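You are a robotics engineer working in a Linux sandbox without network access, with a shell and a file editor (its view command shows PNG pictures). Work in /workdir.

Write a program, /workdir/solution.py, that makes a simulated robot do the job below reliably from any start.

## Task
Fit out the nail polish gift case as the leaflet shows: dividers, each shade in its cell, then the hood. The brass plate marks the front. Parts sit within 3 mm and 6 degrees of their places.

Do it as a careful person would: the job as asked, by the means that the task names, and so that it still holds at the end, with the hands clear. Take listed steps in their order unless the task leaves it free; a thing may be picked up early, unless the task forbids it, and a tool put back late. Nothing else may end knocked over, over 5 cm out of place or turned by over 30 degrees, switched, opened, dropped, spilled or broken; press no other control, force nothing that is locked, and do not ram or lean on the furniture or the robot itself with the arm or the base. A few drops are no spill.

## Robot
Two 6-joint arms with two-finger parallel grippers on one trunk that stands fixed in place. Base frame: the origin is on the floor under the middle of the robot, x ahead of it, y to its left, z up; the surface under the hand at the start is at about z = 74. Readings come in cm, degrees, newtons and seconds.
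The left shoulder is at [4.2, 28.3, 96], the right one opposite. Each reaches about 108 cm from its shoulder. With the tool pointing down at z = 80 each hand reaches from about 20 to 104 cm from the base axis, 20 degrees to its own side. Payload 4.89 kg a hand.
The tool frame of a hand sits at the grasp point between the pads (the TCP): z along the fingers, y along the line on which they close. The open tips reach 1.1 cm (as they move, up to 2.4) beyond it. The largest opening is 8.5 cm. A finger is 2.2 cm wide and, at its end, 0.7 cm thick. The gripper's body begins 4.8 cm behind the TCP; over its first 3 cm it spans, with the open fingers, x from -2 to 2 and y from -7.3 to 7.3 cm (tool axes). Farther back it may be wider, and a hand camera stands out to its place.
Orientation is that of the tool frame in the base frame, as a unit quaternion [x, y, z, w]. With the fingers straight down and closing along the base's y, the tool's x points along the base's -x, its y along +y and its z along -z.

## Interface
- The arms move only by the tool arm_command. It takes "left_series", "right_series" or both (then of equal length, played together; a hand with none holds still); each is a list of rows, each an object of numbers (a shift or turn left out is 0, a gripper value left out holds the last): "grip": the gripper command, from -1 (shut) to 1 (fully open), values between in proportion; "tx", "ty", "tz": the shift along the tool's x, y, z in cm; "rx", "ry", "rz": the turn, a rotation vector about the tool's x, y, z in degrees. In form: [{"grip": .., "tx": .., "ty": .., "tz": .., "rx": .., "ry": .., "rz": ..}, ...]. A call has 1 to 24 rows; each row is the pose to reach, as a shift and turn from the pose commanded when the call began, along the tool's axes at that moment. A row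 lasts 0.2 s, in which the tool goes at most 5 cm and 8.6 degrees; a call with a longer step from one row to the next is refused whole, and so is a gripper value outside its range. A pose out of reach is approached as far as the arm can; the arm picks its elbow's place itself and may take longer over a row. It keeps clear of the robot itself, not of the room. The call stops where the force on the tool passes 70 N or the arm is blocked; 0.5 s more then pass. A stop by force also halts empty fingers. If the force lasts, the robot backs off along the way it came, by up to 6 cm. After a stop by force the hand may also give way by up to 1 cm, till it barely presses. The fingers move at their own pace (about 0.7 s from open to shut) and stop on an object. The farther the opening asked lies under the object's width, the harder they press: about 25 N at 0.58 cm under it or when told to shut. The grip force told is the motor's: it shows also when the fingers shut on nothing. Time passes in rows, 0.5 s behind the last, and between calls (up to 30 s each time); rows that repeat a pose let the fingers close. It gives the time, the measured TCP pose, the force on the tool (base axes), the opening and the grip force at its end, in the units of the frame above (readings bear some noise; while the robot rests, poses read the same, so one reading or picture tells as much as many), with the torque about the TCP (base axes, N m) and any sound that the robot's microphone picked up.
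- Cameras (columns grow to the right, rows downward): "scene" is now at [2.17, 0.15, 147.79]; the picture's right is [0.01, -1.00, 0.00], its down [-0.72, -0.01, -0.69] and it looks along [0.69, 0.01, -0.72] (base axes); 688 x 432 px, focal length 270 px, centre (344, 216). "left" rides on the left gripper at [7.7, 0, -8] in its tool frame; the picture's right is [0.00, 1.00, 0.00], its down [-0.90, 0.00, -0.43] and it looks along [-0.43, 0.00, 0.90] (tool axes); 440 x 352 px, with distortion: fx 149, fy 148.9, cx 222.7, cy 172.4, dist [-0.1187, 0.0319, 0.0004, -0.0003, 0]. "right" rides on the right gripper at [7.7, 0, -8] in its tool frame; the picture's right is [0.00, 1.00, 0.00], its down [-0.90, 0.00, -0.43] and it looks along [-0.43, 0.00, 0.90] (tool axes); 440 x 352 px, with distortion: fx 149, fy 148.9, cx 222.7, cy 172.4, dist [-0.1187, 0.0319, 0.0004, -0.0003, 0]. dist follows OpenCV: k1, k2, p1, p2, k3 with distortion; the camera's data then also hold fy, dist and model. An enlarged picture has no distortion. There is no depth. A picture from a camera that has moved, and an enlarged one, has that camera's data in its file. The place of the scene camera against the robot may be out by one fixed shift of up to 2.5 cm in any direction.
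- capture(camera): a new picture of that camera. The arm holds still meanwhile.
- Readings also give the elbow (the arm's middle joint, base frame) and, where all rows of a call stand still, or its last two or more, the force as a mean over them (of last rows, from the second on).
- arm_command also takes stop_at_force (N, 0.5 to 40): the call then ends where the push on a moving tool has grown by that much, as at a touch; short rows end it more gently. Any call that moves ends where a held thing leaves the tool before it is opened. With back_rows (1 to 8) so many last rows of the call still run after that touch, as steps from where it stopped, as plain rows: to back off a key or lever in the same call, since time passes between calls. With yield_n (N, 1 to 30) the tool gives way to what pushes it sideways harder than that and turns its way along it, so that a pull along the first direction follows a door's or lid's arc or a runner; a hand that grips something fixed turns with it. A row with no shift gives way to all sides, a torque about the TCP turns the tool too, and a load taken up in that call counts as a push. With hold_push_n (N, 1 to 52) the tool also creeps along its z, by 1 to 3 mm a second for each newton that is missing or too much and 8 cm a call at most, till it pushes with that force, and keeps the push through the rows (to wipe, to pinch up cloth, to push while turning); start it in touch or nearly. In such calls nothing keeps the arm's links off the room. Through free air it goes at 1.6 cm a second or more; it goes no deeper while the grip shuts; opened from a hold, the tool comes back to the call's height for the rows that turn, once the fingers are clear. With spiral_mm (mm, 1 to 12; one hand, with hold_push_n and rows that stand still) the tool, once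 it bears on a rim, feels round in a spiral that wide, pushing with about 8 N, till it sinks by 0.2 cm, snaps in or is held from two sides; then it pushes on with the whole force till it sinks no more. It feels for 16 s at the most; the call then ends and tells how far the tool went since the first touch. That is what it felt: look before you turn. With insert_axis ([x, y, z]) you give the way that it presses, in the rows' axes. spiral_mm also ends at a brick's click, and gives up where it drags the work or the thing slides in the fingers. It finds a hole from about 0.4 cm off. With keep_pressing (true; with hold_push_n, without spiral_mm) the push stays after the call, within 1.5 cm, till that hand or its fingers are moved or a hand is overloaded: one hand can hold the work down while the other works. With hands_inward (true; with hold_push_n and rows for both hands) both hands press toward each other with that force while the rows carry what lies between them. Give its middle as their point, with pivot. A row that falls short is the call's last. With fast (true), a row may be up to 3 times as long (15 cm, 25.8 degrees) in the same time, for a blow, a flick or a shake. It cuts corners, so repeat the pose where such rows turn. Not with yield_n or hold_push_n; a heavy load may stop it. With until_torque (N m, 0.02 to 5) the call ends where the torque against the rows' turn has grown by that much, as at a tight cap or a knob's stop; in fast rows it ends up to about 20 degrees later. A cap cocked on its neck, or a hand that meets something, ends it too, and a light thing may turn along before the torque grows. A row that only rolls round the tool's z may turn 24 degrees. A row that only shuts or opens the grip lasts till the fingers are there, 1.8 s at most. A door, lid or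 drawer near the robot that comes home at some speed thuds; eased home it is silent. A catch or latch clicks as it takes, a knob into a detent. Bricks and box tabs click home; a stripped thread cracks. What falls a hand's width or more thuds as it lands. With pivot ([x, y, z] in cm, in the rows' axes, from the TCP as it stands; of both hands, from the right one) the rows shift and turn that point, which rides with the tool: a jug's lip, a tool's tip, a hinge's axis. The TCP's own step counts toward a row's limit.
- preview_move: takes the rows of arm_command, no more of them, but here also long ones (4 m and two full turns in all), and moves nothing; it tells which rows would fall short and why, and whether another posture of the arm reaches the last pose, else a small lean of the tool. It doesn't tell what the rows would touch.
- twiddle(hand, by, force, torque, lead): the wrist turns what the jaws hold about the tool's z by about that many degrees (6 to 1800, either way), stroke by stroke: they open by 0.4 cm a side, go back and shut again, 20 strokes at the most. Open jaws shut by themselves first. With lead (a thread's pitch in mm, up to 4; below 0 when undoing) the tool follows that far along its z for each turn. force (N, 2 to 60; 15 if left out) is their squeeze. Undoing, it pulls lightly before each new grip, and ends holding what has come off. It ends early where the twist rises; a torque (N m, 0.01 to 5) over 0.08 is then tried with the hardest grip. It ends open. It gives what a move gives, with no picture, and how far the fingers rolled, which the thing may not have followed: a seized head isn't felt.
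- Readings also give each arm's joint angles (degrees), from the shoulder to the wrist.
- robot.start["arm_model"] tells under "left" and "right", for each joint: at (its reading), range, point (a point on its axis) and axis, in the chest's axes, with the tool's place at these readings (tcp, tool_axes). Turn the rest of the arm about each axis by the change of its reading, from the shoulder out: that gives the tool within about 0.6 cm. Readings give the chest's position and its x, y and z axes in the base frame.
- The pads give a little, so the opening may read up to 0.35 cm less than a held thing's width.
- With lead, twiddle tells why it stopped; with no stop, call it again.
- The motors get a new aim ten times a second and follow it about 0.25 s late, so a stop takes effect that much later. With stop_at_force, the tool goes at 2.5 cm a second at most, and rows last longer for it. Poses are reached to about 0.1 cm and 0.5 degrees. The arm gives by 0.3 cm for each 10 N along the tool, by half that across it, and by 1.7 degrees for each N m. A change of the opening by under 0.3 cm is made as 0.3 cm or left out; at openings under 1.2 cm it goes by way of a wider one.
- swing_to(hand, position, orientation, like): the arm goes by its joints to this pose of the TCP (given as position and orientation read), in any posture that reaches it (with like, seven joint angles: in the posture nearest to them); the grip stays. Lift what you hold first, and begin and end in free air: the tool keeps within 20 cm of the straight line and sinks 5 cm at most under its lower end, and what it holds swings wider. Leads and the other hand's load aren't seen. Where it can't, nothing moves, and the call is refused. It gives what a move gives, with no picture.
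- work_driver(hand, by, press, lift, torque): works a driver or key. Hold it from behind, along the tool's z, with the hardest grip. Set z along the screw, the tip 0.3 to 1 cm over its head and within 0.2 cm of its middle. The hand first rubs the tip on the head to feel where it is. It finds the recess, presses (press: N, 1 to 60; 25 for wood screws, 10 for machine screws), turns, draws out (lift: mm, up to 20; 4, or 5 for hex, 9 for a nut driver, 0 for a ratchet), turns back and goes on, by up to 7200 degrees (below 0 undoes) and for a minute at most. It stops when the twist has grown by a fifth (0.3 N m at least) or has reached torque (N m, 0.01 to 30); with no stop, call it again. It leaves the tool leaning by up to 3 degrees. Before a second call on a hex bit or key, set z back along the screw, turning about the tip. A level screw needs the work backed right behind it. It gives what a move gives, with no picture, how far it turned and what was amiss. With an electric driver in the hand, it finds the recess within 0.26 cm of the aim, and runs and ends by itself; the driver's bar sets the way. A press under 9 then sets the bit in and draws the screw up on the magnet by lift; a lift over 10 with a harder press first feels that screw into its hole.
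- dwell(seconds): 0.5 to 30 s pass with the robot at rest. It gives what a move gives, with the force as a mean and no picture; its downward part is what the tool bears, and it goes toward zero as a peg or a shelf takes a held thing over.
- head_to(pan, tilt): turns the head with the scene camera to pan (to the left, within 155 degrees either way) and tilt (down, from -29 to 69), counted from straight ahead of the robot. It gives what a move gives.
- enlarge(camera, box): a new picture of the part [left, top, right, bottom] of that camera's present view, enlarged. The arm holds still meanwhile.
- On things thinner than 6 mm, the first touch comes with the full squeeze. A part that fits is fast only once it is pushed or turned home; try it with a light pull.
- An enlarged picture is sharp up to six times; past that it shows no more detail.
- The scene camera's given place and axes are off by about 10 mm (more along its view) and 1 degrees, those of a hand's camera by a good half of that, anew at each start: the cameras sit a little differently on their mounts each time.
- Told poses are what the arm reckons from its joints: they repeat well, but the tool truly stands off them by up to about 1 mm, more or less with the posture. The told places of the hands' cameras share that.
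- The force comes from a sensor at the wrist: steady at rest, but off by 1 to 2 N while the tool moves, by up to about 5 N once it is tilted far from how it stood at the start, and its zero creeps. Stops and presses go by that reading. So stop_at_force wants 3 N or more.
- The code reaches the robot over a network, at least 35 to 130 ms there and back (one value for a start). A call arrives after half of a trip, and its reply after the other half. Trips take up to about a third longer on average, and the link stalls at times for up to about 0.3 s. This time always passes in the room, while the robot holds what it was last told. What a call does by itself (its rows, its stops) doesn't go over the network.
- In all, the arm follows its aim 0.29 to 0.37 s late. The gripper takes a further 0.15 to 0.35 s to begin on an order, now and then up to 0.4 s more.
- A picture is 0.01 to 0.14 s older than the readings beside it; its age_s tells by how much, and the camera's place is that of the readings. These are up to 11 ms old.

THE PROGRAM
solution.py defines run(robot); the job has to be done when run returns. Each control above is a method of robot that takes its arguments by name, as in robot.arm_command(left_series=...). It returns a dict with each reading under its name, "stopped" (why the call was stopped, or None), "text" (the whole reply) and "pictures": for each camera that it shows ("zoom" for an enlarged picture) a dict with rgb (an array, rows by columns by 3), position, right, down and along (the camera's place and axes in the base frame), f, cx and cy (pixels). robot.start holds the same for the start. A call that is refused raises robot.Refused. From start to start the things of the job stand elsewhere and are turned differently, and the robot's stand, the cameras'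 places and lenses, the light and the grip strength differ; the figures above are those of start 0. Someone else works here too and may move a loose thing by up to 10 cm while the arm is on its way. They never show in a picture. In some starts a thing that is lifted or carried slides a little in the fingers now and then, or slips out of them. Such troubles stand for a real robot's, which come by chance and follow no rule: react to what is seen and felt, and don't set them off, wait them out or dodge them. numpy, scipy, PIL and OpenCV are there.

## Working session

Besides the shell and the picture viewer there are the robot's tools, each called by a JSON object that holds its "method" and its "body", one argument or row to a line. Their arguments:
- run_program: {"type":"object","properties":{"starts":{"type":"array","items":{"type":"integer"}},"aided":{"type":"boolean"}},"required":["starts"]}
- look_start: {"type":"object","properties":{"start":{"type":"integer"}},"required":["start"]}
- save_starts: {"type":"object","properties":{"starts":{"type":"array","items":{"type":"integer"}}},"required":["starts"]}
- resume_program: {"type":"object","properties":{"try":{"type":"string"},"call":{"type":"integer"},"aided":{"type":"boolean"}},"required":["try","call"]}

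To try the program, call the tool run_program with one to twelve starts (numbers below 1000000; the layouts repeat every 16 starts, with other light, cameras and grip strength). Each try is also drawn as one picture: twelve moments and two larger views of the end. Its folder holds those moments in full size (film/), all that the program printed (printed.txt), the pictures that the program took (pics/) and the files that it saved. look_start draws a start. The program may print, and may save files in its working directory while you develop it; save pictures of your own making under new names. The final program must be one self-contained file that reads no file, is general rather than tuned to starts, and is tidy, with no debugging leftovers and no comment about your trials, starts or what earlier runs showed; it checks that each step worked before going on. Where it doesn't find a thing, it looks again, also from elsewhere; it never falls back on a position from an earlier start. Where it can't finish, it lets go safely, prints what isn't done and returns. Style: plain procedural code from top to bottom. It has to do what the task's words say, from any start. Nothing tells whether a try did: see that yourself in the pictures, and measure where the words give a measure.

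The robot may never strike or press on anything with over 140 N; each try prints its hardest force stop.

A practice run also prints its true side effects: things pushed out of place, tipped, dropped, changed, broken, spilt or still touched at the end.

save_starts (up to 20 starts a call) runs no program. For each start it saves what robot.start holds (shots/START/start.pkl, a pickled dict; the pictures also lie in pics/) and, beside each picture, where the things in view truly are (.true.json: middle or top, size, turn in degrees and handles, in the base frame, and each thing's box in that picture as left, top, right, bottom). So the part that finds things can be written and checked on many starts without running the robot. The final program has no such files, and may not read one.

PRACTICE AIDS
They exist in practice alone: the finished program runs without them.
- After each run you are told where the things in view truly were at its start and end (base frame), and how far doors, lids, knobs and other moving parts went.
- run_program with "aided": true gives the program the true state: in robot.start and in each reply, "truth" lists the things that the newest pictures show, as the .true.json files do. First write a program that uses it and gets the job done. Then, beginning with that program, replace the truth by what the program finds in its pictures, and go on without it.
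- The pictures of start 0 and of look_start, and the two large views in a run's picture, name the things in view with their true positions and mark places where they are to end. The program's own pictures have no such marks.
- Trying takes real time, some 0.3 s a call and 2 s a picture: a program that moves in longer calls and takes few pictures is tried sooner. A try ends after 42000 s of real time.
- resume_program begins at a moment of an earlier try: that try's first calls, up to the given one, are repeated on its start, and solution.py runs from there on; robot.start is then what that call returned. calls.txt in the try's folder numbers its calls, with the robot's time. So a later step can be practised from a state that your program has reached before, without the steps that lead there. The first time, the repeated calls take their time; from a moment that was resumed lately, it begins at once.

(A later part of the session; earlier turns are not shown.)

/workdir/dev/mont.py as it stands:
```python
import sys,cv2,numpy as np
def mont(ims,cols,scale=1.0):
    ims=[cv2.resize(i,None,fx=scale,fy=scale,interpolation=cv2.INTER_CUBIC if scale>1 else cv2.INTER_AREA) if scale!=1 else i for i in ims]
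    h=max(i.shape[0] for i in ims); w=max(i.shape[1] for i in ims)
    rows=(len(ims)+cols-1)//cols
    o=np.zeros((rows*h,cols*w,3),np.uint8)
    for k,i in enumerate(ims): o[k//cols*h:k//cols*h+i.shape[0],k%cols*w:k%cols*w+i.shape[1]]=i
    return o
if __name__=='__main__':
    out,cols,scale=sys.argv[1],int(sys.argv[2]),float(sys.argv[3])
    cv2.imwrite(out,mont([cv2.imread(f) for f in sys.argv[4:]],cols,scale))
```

```bash
cd /workdir/dev; cat src/c_motion.py src/d_survey.py
```

```text
# ------------------------------------------------------------------ moving

SAFE_HEIGHT = 9.8


def command(hand, rows, **options):
    job.reading = job.robot.arm_command(**{hand + "_series": rows}, **options)
    return job.reading["stopped"]


def follow(hand, poses, **options):
    """Send a hand through these poses; gives the reason if it was stopped."""
    origin = tool(hand)
    for first in range(0, len(poses), 21):
        rows = []
        for T in poses[first:first + 21]:
            step = inverse(origin) @ T
            rows.append(dict(zip(("tx", "ty", "tz", "rx", "ry", "rz"), map(float, np.r_[step[:3, 3], rotvec(step[:3, :3])]))))
        if command(hand, rows, **options):
            return job.reading["stopped"]
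        origin = T
    return None


def unwound_yaw(hand, T):
    """The tool's yaw, counted so that turning from one such yaw to another stays in the wrist's range."""
    _, heading, roll, _ = arm_shape(hand, T)
    return heading + roll + wrap(yaw_of(T) - heading - roll)


def between(hand, A, B, shares):
    yaw_a, yaw_b = unwound_yaw(hand, A), unwound_yaw(hand, B)
    lean = turn(-yaw_a * UP) @ A[:3, :3]
    change = rotvec(lean.T @ turn(-yaw_b * UP) @ B[:3, :3])
    return [pose(A[:3, 3] + s * (B[:3, 3] - A[:3, 3]), turn((yaw_a + s * (yaw_b - yaw_a)) * UP) @ lean @ turn(s * change))
            for s in shares]


def paced(hand, path, stride):
    """Rows along a path of poses that start and end gently and keep within a row's limits."""
    effort = [max(np.linalg.norm(B[:3, 3] - A[:3, 3]) / stride,
                  (abs(unwound_yaw(hand, B) - unwound_yaw(hand, A)) if angle_between(A, B) > 90 else angle_between(A, B)) / 7.5,
                  1e-3) for A, B in zip(path, path[1:])]
    total = np.r_[0, np.cumsum(effort)]
    count = int(total[-1] + 2.5) if total[-1] > 0.5 else 1
    speed = np.minimum(np.minimum(np.arange(1, count + 1), np.arange(count, 0, -1)) / 2.5, 1)
    rows = []
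    for mark in np.cumsum(speed) / speed.sum() * total[-1]:
        i = min(np.searchsorted(total, mark, side="right") - 1, len(effort) - 1)
        rows += between(hand, path[i], path[i + 1], [(mark - total[i]) / effort[i]])
    return rows


def move(hand, *path, stride=3.5):
    """Go straight through these poses, in free air."""
    stopped = follow(hand, paced(hand, [tool(hand), *path], stride))
    if stopped:
        raise Setback(f"the {hand} hand was stopped: {stopped}")


def feel(hand, T, force, stride=0.4):
    """Go slowly to T and stop at a touch; gives the distance that is left."""
    start = tool(hand)
    count = int(np.linalg.norm(T[:3, 3] - start[:3, 3]) / stride) + 1
    follow(hand, between(hand, start, T, np.arange(1, count + 1) / count), stop_at_force=force)
    return (T[:3, 3] - tool(hand)[:3, 3]) @ unit(T[:3, 3] - start[:3, 3] + 1e-9)


def settle(hand, T, foot, play):
    """Repeat small moves until the load's foot, given in the tool frame, lies as it would with the tool at T."""
    goal = T @ foot
    for _ in range(10):
        now = tool(hand)
        off = inverse(goal) @ now @ foot
        if angle_between(now, T) > 0.5 or abs(yaw_of(off)) > play[2]:
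            follow(hand, [nudged(T, goal, [0, 0, 0, 0, 0, 2.0]), T, T])
        elif np.any(np.abs(off[:2, 3]) > play[:2]):
            there = pose(goal[:3, 3] - (now @ foot)[:3, 3]) @ now
            follow(hand, [nudged(there, goal, [0.25, 0.25, 0.1, 0, 0, 0]), there, there])
        else:
            return


def set_opening(hand, width):
    if abs(opening(hand) - width) > 0.25:
        command(hand, [{"grip": float(np.clip(2 * width / OPEN_WIDTH - 1, -1, 1))}])


def headroom(hand, T):
    """How far the hand at pose T, with its load, is above the height at which it clears all parts."""
    lowest = apply(T, hand_skin(opening(hand))[0])[:, 2].min()
    load = held_by(hand)
    if load:
        lowest = min(lowest, corners(load, T @ inverse(load.grip))[:, 2].min())
    return lowest - job.table - SAFE_HEIGHT


def aloft(hand, T):
    """The nearest pose to T that is above all parts, within reach and clear of the leaflet."""
    T = raised(T, max(0.0, -headroom(hand, T)))
    leaflet = obstacles(skip=[thing for thing in job.things.values() if thing is not job.leaflet])
    for _ in range(40):
        span, heading, _, _ = arm_shape(hand, T)
        if span < LONGEST_SPAN + 0.1 and clearance(hand, T, opening(hand), leaflet) > 0:
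            break
        T = pose(turn(heading * UP) @ [-0.7, 0, 0]) @ T
    return T


def travel(hand, T):
    """Carry the hand over everything to the pose above T; the other hand makes way first."""
    other = HANDS[1 - HANDS.index(hand)]
    if not job.parked[other]:
        park(other)
    job.parked[hand] = False
    cross(hand, T)


def cross(hand, T):
    start, end = aloft(hand, tool(hand)), aloft(hand, T)
    turning = abs(unwound_yaw(hand, end) - unwound_yaw(hand, start))
    count = int(max(np.linalg.norm(end[:3, 3] - start[:3, 3]) / 5, turning / 15, angle_between(start, end) / 15)) + 1
    move(hand, start, *[aloft(hand, P) for P in between(hand, start, end, np.arange(1, count + 1) / count)])


def park(hand):
    """Take the hand out to its own side, clear of the work and of the head camera's view."""
    side = -1 if hand == "right" else 1
    cross(hand, pose((42, 54 * side, job.table + 26), pointing_down(40 * side)))
    job.parked[hand] = True


def viewpoints(hand, target, distances):
    """Reachable poses above the parts from which the hand's camera sees the target clear of the fingers."""
    leaflet = [(job.leaflet.T @ LEAFLET_LEAN, SOLIDS["leaflet"])]
    poses = []
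    for yaw in range(-180, 180, 20):
        for tilt in (-25, 0, 20, 40):
            R = pointing_down(yaw, tilt)
            for along, aside in ((22, 0), (5, 0), (15, 22), (15, -22)):
                ray = R @ unit(np.array([-np.tan(np.radians(along)), np.tan(np.radians(aside)), 1]))
                for distance in distances:
                    T = pose(target - distance * ray - R @ CAMERA_PLACE[:3, 3], R)
                    if (ray[2] < -0.55 and reachable(hand, T) and headroom(hand, T) > 0
                            and clearance(hand, T, opening(hand), leaflet) > 0.5):
                        poses.append(T)
    return poses


# ------------------------------------------------------------------ looking over the table

# The spacing of the spots and the yaws at which each kind of thing is looked for.
SEARCH = {"case": (1.0, range(0, 90, 8)), "divider": (0.2, range(0, 180, 3)), "bottle": (0.4, (None,)), "hood": (0.4, (None,))}
LIKELY = 0.4
ANY_POSE = np.array([2, 2, 1, 1.5, 1.5, 20])


def loose_things():
    return [thing for thing in job.things.values() if thing.kind in SEARCH and thing.seat is None and not thing.hand]


def search(views, thing, centre, radius):
    """The likeliest pose of a standing thing round a place, or None."""
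    step, yaws = SEARCH[thing.kind]
    spots = spots_around(centre, radius, step, foot_height(thing))
    if thing.kind == "divider":
        twins = [other for other in job.things.values() if other.paint == thing.paint and other.seat is not None]
        if twins:
            spots = spots[np.abs(apply(inverse(job.case.T), spots)[:, :2]).max(1) > 7]
    score, T = max((best_spot(view, thing, spots, yaws) for view in views), key=lambda found: found[0])
    return T if score > LIKELY else None


def head_views():
    for hand in HANDS:
        if not job.parked[hand]:
            park(hand)
    return [close_view("scene", grid([42, 114], [y - 30, y + 30], [job.table, job.table + 8]), 0) for y in (-40, -8, 24)]


def find_leaflet():
    view = close_view("scene", grid([96, 122], [-36, 32], [job.table, job.table + 28]), 0)
    spots = grid(np.arange(85, 120), np.arange(-35, 25), [job.table])
    score, T = best_spot(view, job.leaflet, spots, range(-24, 25, 4))
    if score < LIKELY:
        raise Setback("the leaflet is not in sight")
    job.leaflet.T = refine(view, job.leaflet, T, 1.5, [2, 2, 1.5, 1, 1, 10])[1]


def find_dividers(views, dividers):
    """Give each divider its own place among those that show its paint."""
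    spots = spots_around((79, -6), 66, 0.4, job.table + RACK_FLOOR)
    spots = spots[(np.abs(spots[:, 0] - 79) < 39) & (np.abs(apply(inverse(job.case.T), spots)[:, :2]).max(1) > 7)]
    for thing in dividers:
        score, T = max((best_spot(view, thing, spots, range(0, 180, 6)) for view in views), key=lambda found: found[0])
        thing.T = T if score > LIKELY else None
        if thing.T is not None:
            spots = spots[gap(spots, T, SOLIDS["divider"]) > 2]


def survey(views):
    """Find all loose parts in the head camera's pictures."""
    parts = [thing for thing in loose_things() if thing is not job.case]
    for thing in parts:
        if thing.kind != "divider":
            thing.T = search(views, thing, (79, -6), 66)
    find_dividers(views, [thing for thing in parts if thing.kind == "divider"])


def match_yaw(T, like):
    """The pose T of a square thing, turned by quarters to lie nearest to another."""
    return T @ upright(0, 0, 0, 90 * round(wrap(yaw_of(like) - yaw_of(T)) / 90))


def fit_anew(view, thing, T, spread):
    if thing.kind in ("bottle", "hood"):
        return refine_any_yaw(view, thing, T, 0.7, spread)
    return refine(view, thing, T, 1.0 if thing is job.case else 0.5, spread)


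ENOUGH = {"case": 0.55, "divider": 0.5, "bottle": 0.5, "hood": 0.3}


def sight(hand, thing, spread=STANDING):
    """Measure a loose thing with a hand's camera, looking round if it has moved; gives the picture or None."""
    guess = thing.T
    for attempt in range(2):
        if attempt:
            guess = search([wide_view(hand)], thing, thing.T[:3, 3], 15)
            if guess is None:
                break
        view = close_view(hand, corners(thing, guess), 2.0)
        share, T = refine(view, thing, guess, 0.5, spread)
        if share < ENOUGH[thing.kind] + 0.2:
            guess = search([view], thing, guess[:3, 3], 2.4)
            if guess is not None:
                share, T = max((share, T), fit_anew(view, thing, guess, spread), key=lambda fit: fit[0])
        if share > ENOUGH[thing.kind]:
            thing.T = match_yaw(T, thing.T) if thing is job.case else T
            return view
    return None


# ------------------------------------------------------------------ the cameras and the case's front

def facing(camera_place, wall):
    """The sine of the angle at which a camera sees a wall of the case."""
    return -unit(apply(inverse(wall), camera_place) - [0, -6.46, 1.1])[..., 1]


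def walls():
    return [job.case.T @ upright(0, 0, 0, 90 * quarter) for quarter in range(4)]


def varied_viewpoints(hand):
    """Poses that show the case from each side that can be reached, and at several leans."""
    poses = viewpoints(hand, job.case.T[:3, 3] + 2 * UP, (22, 27))
    if not poses:
        raise Setback(f"the {hand} hand cannot get a view of the case")
    cameras = np.array([T @ CAMERA_PLACE for T in poses])
    chosen = {int(np.minimum(facing(cameras[:, :3, 3], wall), 0.62).argmax()) for wall in walls()}
    while len(chosen) < min(7, len(poses)):
        apart = [min(angle_between(camera, cameras[i]) + 2 * np.linalg.norm(camera[:3, 3] - cameras[i, :3, 3]) for i in chosen)
                 for camera in cameras]
        chosen.add(int(np.argmax(apart)))
    return sorted((poses[i] for i in chosen), key=lambda T: unwound_yaw(hand, T))


def adjust_mount(camera, sightings, mount_spread, case_spread):
    """Correct a camera's place, and the case's, so that all sightings agree; gives the support of each."""
    case, first = job.case, upright(*job.case.T[:2, 3], job.table, yaw_of(job.case.T))
    marks = [edge_marks(view, case, T, 0.1) for view, T in sightings]
    x = np.zeros(12)
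    for tolerance in (1.0, 0.3, 0.1, 0.03, 0.02):
        if tolerance == 0.02:
            marks = [edge_marks(view, case, case.T, 0.1) or old for (view, _), old in zip(sightings, marks)]

        def errors(x):
            T, mount = first @ pose(x[:3], turn(x[3:6])), pose(x[6:9], turn(x[9:]))
            return np.concatenate([misfit(m, T, mount) for m in marks])

        x = solve(errors, x, np.r_[case_spread, mount_spread], tolerance, 6e4 * len(marks))
        case.T, job.mount[camera] = first @ pose(x[:3], turn(x[3:6])), pose(x[6:9], turn(x[9:]))
    return [support(m, case.T) for m in marks]


def hover_over(hand, place):
    """Bring the hand high over a place, its camera on the robot's side."""
    heading = np.degrees(np.arctan2(*(place - job.shoulder[hand])[1::-1]))
    R = pointing_down(heading)
    travel(hand, pose(place + R @ [6, 0, -24], R))


def study_case(hand):
    """Look at the case from all round to learn how the hand's camera sits; gives the pictures."""
    set_opening(hand, OPEN_WIDTH)
    hover_over(hand, job.case.T[:3, 3])
    if not sight(hand, job.case, ANY_POSE):
        raise Setback("the case is not where the head camera showed it")
    sightings = []
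    for T in varied_viewpoints(hand):
        travel(hand, T)
        view = sight(hand, job.case, ANY_POSE)
        if view:
            sightings.append((view, job.case.T))
            job.case.T = upright(*job.case.T[:2, 3], job.table, yaw_of(job.case.T))
    if len(sightings) < 3:
        raise Setback("the case was seen from too few sides")
    shares = adjust_mount(hand, sightings, [0.6] * 6, [3, 3, 0.3, 0.1, 0.1, 10])
    if np.sort(shares)[1] < 0.45:
        job.mount[hand] = np.eye(4)
        raise Setback("the views of the case do not agree")
    job.table = job.case.T[2, 3]
    return [view for view, _ in sightings]


def align_head_camera(views):
    """Correct the head camera's place so that it shows the case where the hands saw it."""
    fits = []
    for view in views:
        T = search([view], job.case, job.case.T[:3, 3], 12)
        if T is not None:
            fits.append((*refine(view, job.case, match_yaw(T, job.case.T), 1.0, ANY_POSE), view))
    if not fits:
        raise Setback("the head camera does not show the case")
    _, T, view = max(fits, key=lambda fit: fit[0])
    adjust_mount("scene", [(view, T)], [1.3, 1.3, 1.8, 1, 1, 1], [1e-3] * 6)


def turn_to_front(views):
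    """Turn the case's frame so that its front is the wall with the brass plate."""
    def yellowness(view, wall, xs):
        points = apply(wall, grid(xs, [-6.5], [0.85, 1.1, 1.35]))
        pixels = project(view, points)[0]
        red, green, blue = sample(view.rgb, pixels)[in_picture(view, pixels) & ~hidden(view, points, job.case)].T
        return np.median((green - blue) / np.maximum(red - blue, 0.03)) if len(red) > 11 else np.nan

    evidence = []
    for wall in walls():
        seen = [yellowness(view, wall, np.linspace(-1.9, 1.9, 10)) - yellowness(view, wall, [-5, -4.4, -3.8, -3.2, 3.2, 3.8, 4.4, 5])
                for view in views if facing(eye(view)[:3, 3], wall) > 0.3]
        evidence.append(np.nanmedian(seen) if np.isfinite(seen).any() else 0.15)
    second, best = np.sort(evidence)[-2:]
    if best < 0.15 or best - second < 0.06:
        raise Setback("the brass plate is not in sight")
    job.case.T = walls()[int(np.argmax(evidence))]


def get_bearings():
    views = head_views()
    find_leaflet()
    job.case.T = search(views, job.case, (79, -6), 50)
    if job.case.T is None:
        raise Setback("the case is not in sight")
    close_ups = study_case("right")
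    views = head_views()
    align_head_camera(views)
    find_leaflet()
    survey(views)
    turn_to_front(close_ups + views)
    study_case("left")
```

```bash
cd /workdir/dev; cat src/e_plan.py src/f_job.py
```

```text
# ------------------------------------------------------------------ choosing a grip

# For each kind of part: its width where it is held, the openings for taking it and for letting go, the
# places of the pads on it, the turns that leave it the same, and the play allowed over its seat (x, y, yaw).
HOLDS = {
    "divider": SimpleNamespace(width=0.4, wide=2.0, ajar=1.3, xs=(0, -0.3, 0.3, -3.7, 3.7), z=2.3, yaws=(0, 180),
                               tilt=10, turns=(0, 180), lift=3.5, play=np.array([0.035, 0.02, 0.16])),
    "bottle": SimpleNamespace(width=1.5, wide=3.2, ajar=2.3, xs=(0,), z=6.2, yaws=range(0, 360, 15),
                              tilt=0, turns=(0, 90, 180, 270), lift=7.0, play=np.array([0.06, 0.06, 0.6])),
    "hood": SimpleNamespace(width=2.2, wide=3.9, ajar=3.2, xs=(0,), z=8.25, yaws=range(0, 360, 15),
                            tilt=0, turns=(0, 90, 180, 270), lift=7.0, play=np.array([0.035, 0.035, 0.2])),
}
PAD = 1.1
LOOK_BACK = 6.0


def grips(thing):
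    """Ways to hold a standing thing: the tool's pose in its frame, and how awkward each is."""
    hold = HOLDS[thing.kind]
    for tilt in (0, 10, -12, 22, -24, 34, 45):
        a = np.radians(tilt)
        z = hold.z + PAD * (np.cos(a) + abs(np.sin(a)) - 1)
        for yaw in hold.yaws:
            for x in hold.xs:
                grip = backed(pose((x, 0, z), pointing_down(yaw, tilt)), fingertip(hold.width) - PAD)
                yield grip, abs(tilt - hold.tilt) / (12 if tilt > hold.tilt else 6) + abs(x)


def strain(hand, thing, T):
    """How near its limits the arm is when it lifts or lowers a thing at tool pose T; None beyond them."""
    poses = T, raised(T, HOLDS[thing.kind].lift)
    if not all(reachable(hand, P) for P in poses):
        return None
    return max(0.0, arm_shape(hand, poses[1])[0] - 77.5) / 3


def roomy(hand, thing, T, width, others):
    return all(clearance(hand, P, w, others) > 0 for P, w in ((T, width), (T, HOLDS[thing.kind].width), (raised(T, 1.5), width)))


def choose_grip(thing, source, goal, hands=HANDS):
    """The best hand and grip for taking a thing from one pose to another; None if there is none."""
    hold = HOLDS[thing.kind]
    options = []
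    for hand in hands:
        here = tool(hand)
        for grip, cost in grips(thing):
            take = source @ grip
            start = strain(hand, thing, take)
            if start is None:
                continue
            cost += start + angle_between(here, take) / 120 + (0.6 if job.parked[hand] else 0)
            for quarter in hold.turns:
                put = goal @ upright(0, 0, 0, quarter) @ grip
                end = strain(hand, thing, put)
                if end is not None:
                    options.append((cost + end + abs(unwound_yaw(hand, put) - unwound_yaw(hand, take)) / 200, hand, grip, put))
    others = obstacles(skip=[thing])
    for _, hand, grip, put in sorted(options, key=lambda option: option[0]):
        take = source @ grip
        if (roomy(hand, thing, take, hold.wide, others) and clearance(hand, backed(take, 3), hold.wide, others) > 0
                and roomy(hand, thing, put, hold.ajar, others)):
            return hand, grip
    return None


def choose_turn(thing, goal):
    """The goal, turned in the way that suits the hand which holds the thing; None if it cannot get there."""
    hand, hold, others = thing.hand, HOLDS[thing.kind], obstacles()
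    options = []
    for quarter in hold.turns:
        turned = goal @ upright(0, 0, 0, quarter)
        put = turned @ thing.grip
        end = strain(hand, thing, put)
        if end is not None and roomy(hand, thing, put, hold.ajar, others):
            options.append((end + abs(unwound_yaw(hand, put) - unwound_yaw(hand, tool(hand))) / 200, turned))
    return min(options, key=lambda option: option[0])[1] if options else None


def free_spots(thing):
    """Bare places on the table where a thing could stand, the handiest first."""
    spots = grid(np.arange(50, 92, 3), np.arange(-56, 42, 3), [job.table])
    room = np.min([gap(spots + UP, T, solids) for T, solids in obstacles(skip=[thing])], axis=0)
    size = np.linalg.norm(SOLIDS[thing.kind][0, 3:5])
    spots = spots[(room > size + 4) & (np.abs(apply(inverse(job.case.T), spots)[:, :2]).max(1) > size + 10)]
    return [upright(*spot) for spot in spots[np.argsort(np.linalg.norm(spots[:, :2] - [62, 0], axis=1))]]


# ------------------------------------------------------------------ taking and placing

def holding(thing):
    return abs(opening(thing.hand) - HOLDS[thing.kind].width) < 0.25


def measure_grip(thing, view):
    """Fit the held thing's outline to learn how it sits between the fingers."""
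    T = view.tool @ inverse(thing.grip)
    closing = view.tool[:3, 1]
    x = unit(np.cross(closing, T[:3, 2]))
    frame = pose(apply(view.tool, [0, 0, fingertip(view.width) - PAD]), np.c_[x, closing, np.cross(x, closing)])
    spread = [0.1, 0.03, 0.03, 0.1, 0.15, 0.15] if thing.kind == "divider" else [0.15, 0.04, 0.25, 0.3, 0.7, 3.0]
    share, T = refine(view, thing, T, 0.4, np.array(spread), frame)
    if share > ENOUGH[thing.kind] - 0.1:
        thing.grip = inverse(T) @ view.tool
        return True
    return False


def close_on(hand, thing):
    """Shut the fingers on the thing that stands between them and lift it."""
    grip = inverse(thing.T) @ tool(hand)
    command(hand, [{"grip": -1.0}])
    if abs(opening(hand) - HOLDS[thing.kind].width) > 0.25:
        set_opening(hand, HOLDS[thing.kind].wide)
        raise Setback("the fingers did not shut on it")
    pads = apply(grip, [0, 0, fingertip(opening(hand)) - PAD])
    if thing.kind == "divider":
        grip = upright(0, -pads[1], 0) @ pose(pads, turn(-wrap(yaw_of(grip), 180) * UP)) @ pose(-pads) @ grip
    else:
        grip = pose(-(pads @ grip[:3, 1]) * grip[:3, 1]) @ grip
    thing.hand, thing.grip = hand, grip
    move(hand, raised(tool(hand), 1.0), raised(tool(hand), HOLDS[thing.kind].lift), stride=1.5)


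def plan_pick(thing, goal):
    """A hand and grip that take the thing to its goal, or else to a place from which the next grip can."""
    plan = choose_grip(thing, thing.T, goal)
    if plan:
        return plan
    for spot in free_spots(thing)[:6]:
        plan = choose_grip(thing, spot, goal) and choose_grip(thing, thing.T, spot)
        if plan:
            return plan
    raise Setback("no hand can take it from where it is")


def pick(thing, seat):
    for _ in range(5):
        hand, grip = plan_pick(thing, job.case.T @ seat)
        look = backed(thing.T @ grip, LOOK_BACK)
        there = np.linalg.norm(tool(hand)[:3, 3] - aloft(hand, look)[:3, 3]) < 2.5 and angle_between(tool(hand), look) < 20
        if there and job.sighted is thing:
            break
        set_opening(hand, HOLDS[thing.kind].wide)
        travel(hand, look)
        if not sight(hand, thing):
            thing.T = None
            raise Setback("it is not where it was")
        job.sighted = thing
    job.sighted = None
    move(hand, backed(thing.T @ grip, 3.2), stride=2)
    before = thing.T
    if not sight(hand, thing) or np.linalg.norm(thing.T[:3, 3] - before[:3, 3]) > 0.6:
        raise Setback("it has moved")
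    if thing.kind != "divider":
        grip = upright(0, 0, 0, yaw_of(before) - yaw_of(thing.T)) @ grip
    take = thing.T @ grip
    move(hand, backed(take, 2.8))
    if feel(hand, take, 5) > 0.3:
        move(hand, backed(tool(hand), 3))
        raise Setback("the fingers met something on their way to it")
    close_on(hand, thing)


def let_go(thing):
    hand = thing.hand
    thing.T = pose_of(thing)
    set_opening(hand, HOLDS[thing.kind].ajar)
    thing.hand = None
    move(hand, raised(tool(hand), 3.0), aloft(hand, raised(tool(hand), 3.0)), stride=1.5)


def set_down(thing):
    """Stand the held thing on a bare place of the table."""
    hand = thing.hand
    for spot in free_spots(thing):
        goal = choose_turn(thing, spot)
        if goal is not None:
            travel(hand, goal @ thing.grip)
            move(hand, raised(goal @ thing.grip, 1.5), stride=2)
            feel(hand, raised(goal @ thing.grip, -0.5), 4)
            let_go(thing)
            return
    raise Setback("there is no room to set it down")


def line_up(thing, seat, height):
    """Hold the thing this high over its seat, as a picture of both shows them."""
    hand = thing.hand
    before = job.case.T
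    view = sight(hand, job.case, np.array([2, 2, 0.06, 0.1, 0.1, 20]))
    if not view:
        raise Setback("the case is not where it was")
    if not holding(thing) or not measure_grip(thing, view):
        raise Setback("it is not in the fingers as it was")
    return np.linalg.norm(job.case.T[:3, 3] - before[:3, 3]) < 1 and angle_between(job.case.T, before) < 5


def insert(thing, seat):
    hand, hold = thing.hand, HOLDS[thing.kind]
    for _ in range(3):
        goal = choose_turn(thing, job.case.T @ seat)
        if goal is None:
            set_down(thing)
            raise Setback("it has to be taken anew to reach its seat")
        turned = inverse(job.case.T) @ goal
        travel(hand, goal @ thing.grip)
        if line_up(thing, turned, 0):
            break
    depth = {"divider": 3.8, "bottle": 4.3, "hood": 2.6}[thing.kind]
    for attempt in range(6):
        over = raised(job.case.T @ turned @ thing.grip, depth)
        move(hand, raised(over, max(0.0, tool(hand)[2, 3] - over[2, 3] - 1)), over, stride=1.5)
        if not line_up(thing, turned, depth):
            raise Setback("the case has moved")
        over = raised(job.case.T @ turned @ thing.grip, depth)
        settle(hand, over, inverse(thing.grip), hold.play)
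        feel(hand, raised(tool(hand), -depth - 0.4), 6, 0.25)
        short = (inverse(job.case.T @ turned) @ pose_of(thing))[2, 3]
        if short < 0.8:
            let_go(thing)
            thing.seat = turned
            return
    raise Setback("it does not go into its seat")


# ------------------------------------------------------------------ the job

def steps():
    """The leaflet's steps: each part with its seat in the case."""
    seats = [("back pink divider", upright(0, GROOVE, CASE_FLOOR)), ("front pink divider", upright(0, -GROOVE, CASE_FLOOR)),
             ("left cream divider", upright(-GROOVE, 0, CASE_FLOOR, 90)), ("right cream divider", upright(GROOVE, 0, CASE_FLOOR, 90))]
    for row in range(3):
        for column in (2, 1, 0):
            seats.append((SHADES[3 * row + column] + " polish", upright(CELL * (column - 1), CELL * (1 - row), CASE_FLOOR)))
    return seats + [("hood", upright(0, 0, CASE_LEDGE))]


def prepare(robot):
    start = robot.start
    job.robot, job.reading, job.table, job.things, job.skins, job.sighted = robot, start, 74.0, {}, {}, None
    job.shoulder = {hand: np.add(start["chest position"], start["arm_model"][hand]["point"][0]) for hand in HANDS}
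    job.parked = dict.fromkeys(HANDS, False)
    job.mount = {camera: np.eye(4) for camera in (*HANDS, "scene")}
    job.lens = {hand: lens(start["pictures"][hand], hand) for hand in HANDS}
    add_thing("case", "case", "wood")
    add_thing("leaflet", "leaflet", "paper")
    for name, _ in steps():
        if name.endswith("divider"):
            add_thing(name, "divider", "rose" if "pink" in name else "cream")
        else:
            add_thing(name, *(("hood", "brass") if name == "hood" else ("bottle", name.split()[0])))
    job.case, job.hood, job.leaflet = job.things["case"], job.things["hood"], job.things["leaflet"]
    job.reading = robot.head_to(pan=-4, tilt=44)
    job.lens["scene"] = lens(robot.capture(camera="scene")["pictures"]["scene"], "scene")


def fit_part(thing, seat):
    for attempt in range(4):
        try:
            if not thing.hand:
                if thing.T is None:
                    survey(head_views())
                if thing.T is None:
                    raise Setback("it is not in sight")
                pick(thing, seat)
            insert(thing, seat)
            return True
        except Setback as setback:
            print(f"{thing.name}: {setback}")
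            if thing.hand and not holding(thing):
                thing.hand, thing.T = None, None
    return False


def run(robot):
    prepare(robot)
    get_bearings()
    for name, seat in steps():
        if not fit_part(job.things[name], seat):
            print("Not done:", name)
            break
    for hand in HANDS:
        park(hand)
```

```bash
cd /workdir/dev; cat src/z_dev.py; cat ed.py t_base.py
```

```text
# ---- DEV TAIL
import pickle, time, traceback
np.set_printoptions(suppress=True, precision=2, linewidth=170)
_D = SimpleNamespace(n=0, log=open('dev.txt', 'w'), truth={}, calls=0, stop=None)
def _say(*a):
    print(f"[{_D.calls} t{job.reading['time_s']:.0f}]", *a, file=_D.log, flush=True)
def _p(T):
    return 'None' if T is None else f"{T[:3,3]} yaw {yaw_of(T):.2f} tilt {np.degrees(np.arccos(min(1,abs(T[2,2])))):.2f}"
class _R:
    def __init__(s, r): s.r = r; s.start = r.start; s.Refused = r.Refused
    def __getattr__(s, k):
        def f(**kw):
            o = getattr(s.r, k)(**kw); _D.calls += 1
            if o.get('stopped'): _say('   STOP', k, o['stopped'][:90], [o.get(h + '_wrist_force') for h in HANDS if h + '_series' in kw])
            for l in o.get('text', '').split('\n'):
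                if any(w in l for w in ('sound', 'heard', 'thud', 'click', 'spiral')): _say('   TEXT', l)
            if o.get('truth') and k in ('enlarge', 'capture'):
                held = [x for x in job.things.values() if x.hand]; ts = list(o['truth'])
                for x in held:
                    mine = [t for t in ts if x.kind in t['name'] and (x.kind != 'bottle' or x.paint in t['name'])]
                    mid = np.array([0, 0, {'divider': 1.5, 'bottle': 3.73, 'hood': 4.4}[x.kind]]); P = pose_of(x)
                    if mine:
                        t = min(mine, key=lambda t: np.linalg.norm(apply(P, mid) - t['centre'])); ts.remove(t)
                        _say('   TRUE held', t['name'], 'true-est', t['centre'] - apply(P, mid), 'dyaw', round(wrap(t['yaw'] - yaw_of(P), 90), 1), 'tilt', t['tilt'])
                for t in ts:
                    c = np.array(t['centre']); prev = _D.truth.setdefault(t['name'], [])
                    if prev and min(np.linalg.norm(c - q) for q in prev) > 0.15: _say('   TRUE moved', t['name'], c, t['yaw'], t['tilt'], 'from', prev[-1])
                    if not prev or min(np.linalg.norm(c - q) for q in prev) > 0.15: prev.append(c)
            return o
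        return f
def _overlay(view, thing, T):
    im = np.clip(view.rgb[:, :, ::-1] * 150, 0, 255).astype(np.uint8).copy()
    m = edge_marks(view, thing, T, 0.08)
    for p in project(view, apply(T, outline(view, thing, T)[0]))[0]: cv2.circle(im, tuple(np.round(p * 16).astype(int)), 12, (255, 255, 0), -1, cv2.LINE_AA, 4)
    for p in (m.pixels if m else []): cv2.circle(im, tuple(np.round(p * 16).astype(int)), 12, (0, 0, 255), -1, cv2.LINE_AA, 4)
    return im
def _wrap(name, after=None, before=None):
    f = globals()[name]
    def g(*a, **k):
        if before: before(*a, **k)
        o = f(*a, **k)
        if after: after(o, *a, **k)
        return o
    globals()[name] = g
def _state(tag):
    d = {k: v for k, v in vars(job).items() if k not in ('robot', 'skins', 'reading')}
    d['reading'] = {k: v for k, v in job.reading.items() if k != 'pictures'}
    pickle.dump(d, open(f'state_{_D.calls:04d}_{tag}.pkl', 'wb'))
def _mv(view, picture, camera):
    view.n = _D.calls
    pickle.dump((picture, camera), open(f'view_{_D.calls:04d}.pkl', 'wb')); _state('v')
def _ref(o, view, thing, T, window, *a, **k):
    _say('     refine', getattr(thing, 'name', thing.kind), f'v{view.n} w{window} share {o[0]:.2f}', _p(o[1]), 'shift', (o[1] - T)[:3, 3])
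def _shot(view, thing, tag=''):
    cv2.imwrite(f'o_{view.n:04d}_{thing.kind}{tag}.jpg', _overlay(view, thing, pose_of(thing)))
_wrap('make_view', _mv); _wrap('refine', _ref)
_wrap('best_spot', lambda o, view, thing, *a: view.camera != 'scene' and _say('     scan', thing.name, f'v{view.n} {o[0]:.2f}', _p(o[1])))
_wrap('sight', lambda o, hand, thing, *a: (_say('  sight', hand, thing.name, bool(o), _p(thing.T)), o and _shot(o, thing)))
_wrap('measure_grip', lambda o, thing, view: (_say('  grip', o, 'foot in tool', inverse(thing.grip)[:3, 3], 'w', view.width), _shot(view, thing, '_held')))
_wrap('adjust_mount', lambda o, cam, *a: _say('MOUNT', cam, job.mount[cam][:3, 3], rotvec(job.mount[cam][:3, :3]), np.array(o), 'case', _p(job.case.T)))
_wrap('survey', lambda o, *a: _say('SURVEY', '; '.join(f"{t.name} {None if t.T is None else t.T[:2,3].round(1)}" for t in loose_things())))
_wrap('turn_to_front', lambda o, *a: _say('FRONT', _p(job.case.T)))
_wrap('plan_pick', lambda o, thing, *a: _say('  plan', thing.name, o[0], _p(thing.T @ o[1])))
_wrap('feel', lambda o, hand, *a: _say('  feel left', round(o, 2), job.reading[hand + '_wrist_force'], job.reading[hand + '_wrist_torque'], _p(tool(hand))))
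_wrap('settle', lambda o, hand, T, foot, play: _say('  settled', (inverse(T @ foot) @ tool(hand) @ foot)[:3, 3], round(yaw_of(inverse(T @ foot) @ tool(hand) @ foot), 2)))
_wrap('close_on', lambda o, hand, thing: _say('  closed', opening(hand), job.reading[hand + '_gripper_force'], job.reading[hand + '_wrist_force']))
_wrap('fit_part', lambda o, thing, *a: _say('PART', thing.name, o), lambda thing, *a: (_state('part'), _say('BEGIN', thing.name)))
_print = print
def print(*a, **k):
    _print(*a, **k)
    if 'file' not in k: _say('PRINT', *a)
_run = run
def run(robot):
    try: _run(_R(robot))
    except Exception: print(traceback.format_exc())
def sub(f,old,new,count=1):
    p='/workdir/dev/src/'+f+'.py'; s=open(p).read()
    assert old in s,(f,old[:60]); open(p,'w').write(s.replace(old,new) if count==0 else s.replace(old,new,count))
def block(f,a,b,new):
    p='/workdir/dev/src/'+f+'.py'; s=open(p).read()
    i=s.index(a); j=s.index(b,i+1) if b else len(s); open(p,'w').write(s[:i]+new+s[j:])
import sys,pickle,time
sys.path.insert(0,'/workdir/dev')
from mont import mont
import glob
src=''.join(open(f).read() for f in sorted(glob.glob('/workdir/dev/src/[a-y]_*.py')))
exec(compile(src,'sol','exec'))
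np.set_printoptions(suppress=True,linewidth=170,precision=2)
def overlay(view,items,s=1.5,hand=False):
    im=np.clip(view.rgb[:,:,::-1]*150,0,255).astype(np.uint8); im=cv2.resize(im,None,fx=s,fy=s,interpolation=cv2.INTER_CUBIC)
    def dot(p,c):
        if abs(p).max()<5000: cv2.circle(im,tuple(np.round(((p+.5)*s-.5)*16).astype(int)),14,c,-1,cv2.LINE_AA,4)
    for th,T in items:
        m=edge_marks(view,th,T,0.1)
        for p in project(view,apply(T,outline(view,th,T)[0]))[0]: dot(p,(255,255,0))
        if m:
            for p in m.pixels: dot(p,(0,0,255))
    if hand:
        for b in hand_solids(view.width)[:-2]:
            uv=project(view,apply(view.tool,b[:3]+grid(*[np.linspace(-1,1,5)]*3)*b[3:6]))[0]
            h=cv2.convexHull(np.clip(uv*s,-3000,3000).astype(np.int32)); cv2.polylines(im,[h],True,(0,255,0),1)
    return im
def load(run,n):
    d=f'/workdir/runs/{run}/'
    vars(job).update(pickle.load(open(d+f'state_{n:04d}_v.pkl','rb'))); job.skins={}
    return make_view(*pickle.load(open(d+f'view_{n:04d}.pkl','rb')))
def raw(run,n):
    return pickle.load(open(f'/workdir/runs/{run}/view_{n:04d}.pkl','rb'))[0]['rgb'][:,:,::-1].copy()
```

```bash
cd /workdir; ls runs; ls runs/009_start2 | head -20; cat runs/009_start2/printed.txt | head; sed -n 1,140p runs/009_start2/dev.txt | cut -c1-190 | grep -v refine | head -90
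```

```text
002_start0
003_start0
004_start0
005_start10
005_start13
005_start2
005_start5
005_start8
005_start9
006_start0
007_start0
008_start0
009_start0
009_start1
009_start2
009_start3
calls.txt
dev.txt
film
film.png
o_0010_case.jpg
o_0013_case.jpg
o_0015_case.jpg
o_0017_case.jpg
o_0019_case.jpg
o_0021_case.jpg
o_0023_case.jpg
o_0025_case.jpg
o_0033_case.jpg
o_0035_case.jpg
o_0037_case.jpg
o_0041_case.jpg
o_0043_case.jpg
o_0045_case.jpg
o_0047_case.jpg
o_0049_case.jpg
[2 t1]    TRUE moved pink divider [ 79.5 -17.   76.1] -90.0 0 from [ 75.5 -17.   76.1]
[2 t1]    TRUE moved cream divider [ 87.5 -17.   76.1] -90.0 0 from [ 83.5 -17.   76.1]
[10 t14]      scan case v10 0.82 [74.93 -0.73 74.  ] yaw 8.00 tilt 0.00
[10 t14]   sight right case True [74.62 -0.45 74.84] yaw 7.76 tilt 0.37
[13 t21]      scan case v13 0.83 [76.22  0.15 74.  ] yaw 16.00 tilt 0.00
[13 t21]   sight right case True [76.   -0.18 75.36] yaw 7.66 tilt 0.23
[15 t25]      scan case v15 0.83 [75.6   1.42 74.  ] yaw 8.00 tilt 0.00
[15 t25]   sight right case True [75.68  1.19 74.34] yaw 7.81 tilt 0.29
[17 t28]   sight right case True [75.64  0.25 75.38] yaw 7.66 tilt 0.29
[19 t32]      scan case v19 0.86 [73.24 -0.15 74.  ] yaw 8.00 tilt 0.00
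[19 t32]   sight right case True [75.59  0.41 73.88] yaw 8.85 tilt 6.44
[21 t36]      scan case v21 0.77 [75.69 -1.49 74.  ] yaw 8.00 tilt 0.00
[21 t36]   sight right case True [75.67 -1.46 74.33] yaw 7.80 tilt 0.25
[23 t39]      scan case v23 0.80 [75.77 -0.86 74.  ] yaw 8.00 tilt 0.00
[23 t39]   sight right case True [75.49 -0.41 75.26] yaw 7.69 tilt 0.33
[25 t42]   sight right case True [76.09 -1.42 74.39] yaw 7.78 tilt 0.16
[25 t42] MOUNT right [-0.15  0.4   1.24] [-0.33 -0.21  0.1 ] [0.98 0.97 0.65 0.78 0.98 0.97 0.54] case [75.66 -0.14 73.98] yaw 7.61 tilt 0.09
[30 t48] MOUNT scene [-0.1   0.69  0.29] [-0.29  1.02  0.17] [1.] case [75.66 -0.14 73.98] yaw 7.61 tilt 0.00
[31 t48] SURVEY case [75.7 -0.1]; back pink divider [ 75.4 -17. ]; front pink divider [ 79.5 -17.1]; left cream divider [ 87.4 -16.8]; right cream divider [ 83.4 -17.4]; yellow polish [ 68.8
[31 t48] FRONT [75.66 -0.14 73.98] yaw 97.61 tilt 0.00
[33 t58]      scan case v33 0.86 [75.76  1.46 73.98] yaw 8.00 tilt 0.00
[33 t58]   sight left case True [75.61  0.91 73.31] yaw 97.36 tilt 0.75
[35 t62]      scan case v35 0.83 [76.21 -0.49 73.98] yaw 8.00 tilt 0.00
[35 t62]   sight left case True [76.96 -0.27 73.9 ] yaw 96.98 tilt 0.42
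[37 t65]      scan case v37 0.65 [77.56 -0.17 73.98] yaw 8.00 tilt 0.00
[37 t65]   sight left case True [76.75 -0.29 73.29] yaw 97.56 tilt 0.42
[39 t68]      scan case v39 0.65 [76.35  1.81 73.98] yaw -0.00 tilt 0.00
[40 t68]      scan case v40 0.64 [76.25  1.71 73.98] yaw 8.00 tilt 0.00
[41 t68]      scan case v41 0.64 [76.18  1.64 73.98] yaw 8.00 tilt 0.00
[41 t68]   sight left case True [76.5   0.17 73.14] yaw 97.69 tilt 0.80
[43 t72]      scan case v43 0.76 [74.1   0.77 73.98] yaw 8.00 tilt 0.00
[43 t72]   sight left case True [75.52  0.67 73.15] yaw 97.67 tilt 0.76
[45 t75]      scan case v45 0.82 [75.12  0.27 73.98] yaw 8.00 tilt 0.00
[45 t75]   sight left case True [74.61 -0.   73.67] yaw 97.22 tilt 0.49
[47 t78]   sight left case True [74.83 -0.21 73.2 ] yaw 97.71 tilt 0.80
[49 t82]      scan case v49 0.88 [75.43 -0.61 73.98] yaw 8.00 tilt 0.00
[49 t82]   sight left case True [75.75 -1.32 73.97] yaw 97.01 tilt 0.34
[49 t82] MOUNT left [-0.57  0.65 -0.45] [-0.38 -0.5  -0.46] [0.93 0.63 0.91 1.   0.93 1.   0.98] case [75.7  -0.16 74.09] yaw 97.59 tilt 0.05
[49 t82] BEGIN back pink divider
[49 t82]   plan back pink divider left [ 75.4  -16.78  78.33] yaw 90.00 tilt 10.00
[52 t87]   sight left back pink divider True [ 75.48 -17.06  74.58] yaw 89.98 tilt 0.02
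[52 t87]   plan back pink divider left [ 75.48 -16.84  78.32] yaw 89.98 tilt 10.00
[54 t89]   sight left back pink divider True [ 75.51 -17.04  74.58] yaw 89.94 tilt 0.04
[56 t92]   feel left 0.01 [-0.4, -0.2, 0.7] [0.07, -0.06, 0.02] [ 75.5  -16.81  78.33] yaw 89.89 tilt 9.90
[58 t95]   closed 0.4 24.5 [0.0, 0.2, -0.5]
[60 t97]    TRUE held pink divider true-est [-0.07  0.1   0.03] dyaw 0.1 tilt 0
[60 t97]   sight left case True [75.71 -0.18 74.11] yaw 97.59 tilt 0.03
[60 t97]   grip True foot in tool [-0.43 -0.01  3.73] w 0.4
[62 t99]    TRUE held pink divider true-est [-0.01  0.06  0.02] dyaw -0.3 tilt 0
[62 t99]   sight left case True [75.73 -0.2  74.13] yaw 97.60 tilt 0.03
[62 t99]   grip True foot in tool [-0.39  0.    3.73] w 0.4
[68 t107]   settled [-0.01  0.   -0.01] 0.14
[69 t107]    STOP arm_command stopped in row 17 (left hand): the force on the tool changed by as much as was asked; the  [[-0.7, 0.4, 0.9]]
[69 t112]   feel left 0.28 [-0.7, 0.4, 0.9] [-0.09, -0.09, 0.02] [73.96 -0.27 78.34] yaw 97.80 tilt 9.75
[71 t115] PART back pink divider True
[71 t115] BEGIN front pink divider
[71 t115]   plan front pink divider right [ 79.53 -17.29  78.33] yaw -90.00 tilt 10.00
[75 t126]    TRUE moved pink divider [73.9 -0.4 76.1] -82.0 0 from [ 79.5 -17.   76.1]
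[75 t126]   sight right front pink divider True [ 79.48 -16.96  74.59] yaw 90.03 tilt 0.00
[75 t126]   plan front pink divider right [ 79.48 -17.19  78.33] yaw -89.97 tilt 10.00
[77 t128]   sight right front pink divider True [ 79.51 -16.94  74.59] yaw 90.04 tilt 0.00
[79 t131]   feel left 0.02 [0.3, -0.7, 0.0] [0.1, 0.03, -0.01] [ 79.48 -17.16  78.36] yaw -89.92 tilt 9.90
[81 t134]   closed 0.4 24.0 [0.6, -0.3, -1.0]
[83 t136]    TRUE held pink divider true-est [ 0.04 -0.05 -0.  ] dyaw 0.4 tilt 0
[83 t136]   sight right case True [75.68 -0.14 74.02] yaw 97.70 tilt 0.03
[83 t136]   grip True foot in tool [-0.45  0.03  3.74] w 0.4
[85 t138]    TRUE held pink divider true-est [-0.05 -0.05 -0.06] dyaw -0.1 tilt 0
[85 t138]   sight right case True [75.69 -0.13 74.  ] yaw 97.73 tilt 0.01
[85 t138]   grip True foot in tool [-0.46  0.03  3.74] w 0.4
[87 t141]   settled [ 0.01 -0.    0.03] 0.08
[88 t141]    STOP arm_command stopped in row 17 (right hand): the force on the tool changed by as much as was asked; the [[0.4, -0.8, 0.9]]
[88 t146]   feel left 0.39 [0.4, -0.8, 0.9] [0.12, 0.04, 0.0] [77.47 -0.08 78.38] yaw -82.11 tilt 9.68
[90 t149] PART front pink divider True
[90 t149] BEGIN left cream divider
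[90 t149]   plan left cream divider right [ 87.4  -17.02  78.33] yaw -90.00 tilt 10.00
[93 t153]    TRUE moved pink divider [77.5  0.1 76.1] -82.0 0 from [73.9 -0.4 76.1]
[93 t153]   sight right left cream divider True [ 87.5  -16.97  74.59] yaw 90.05 tilt 0.00
[93 t153]   plan left cream divider right [ 87.5  -17.19  78.33] yaw -89.95 tilt 10.00
[95 t154]   sight right left cream divider True [ 87.5  -16.96  74.6 ] yaw 90.01 tilt 0.00
[97 t158]   feel left 0.03 [0.3, -0.6, -0.5] [0.07, 0.04, -0.01] [ 87.53 -17.19  78.37] yaw -89.66 tilt 9.91
[99 t160]   closed 0.4 24.0 [0.3, -0.4, -0.5]
[101 t165]    TRUE held cream divider true-est [0.01 0.04 0.01] dyaw 0.1 tilt 0
[101 t165]   sight right case True [75.62 -0.13 74.  ] yaw 97.76 tilt 0.03
[101 t165]   grip True foot in tool [-0.39  0.04  3.75] w 0.4
[103 t167]    TRUE held cream divider true-est [ 0.08 -0.07  0.01] dyaw 0.2 tilt 0
[103 t167]   sight right case True [75.62 -0.13 73.99] yaw 97.82 tilt 0.05
```

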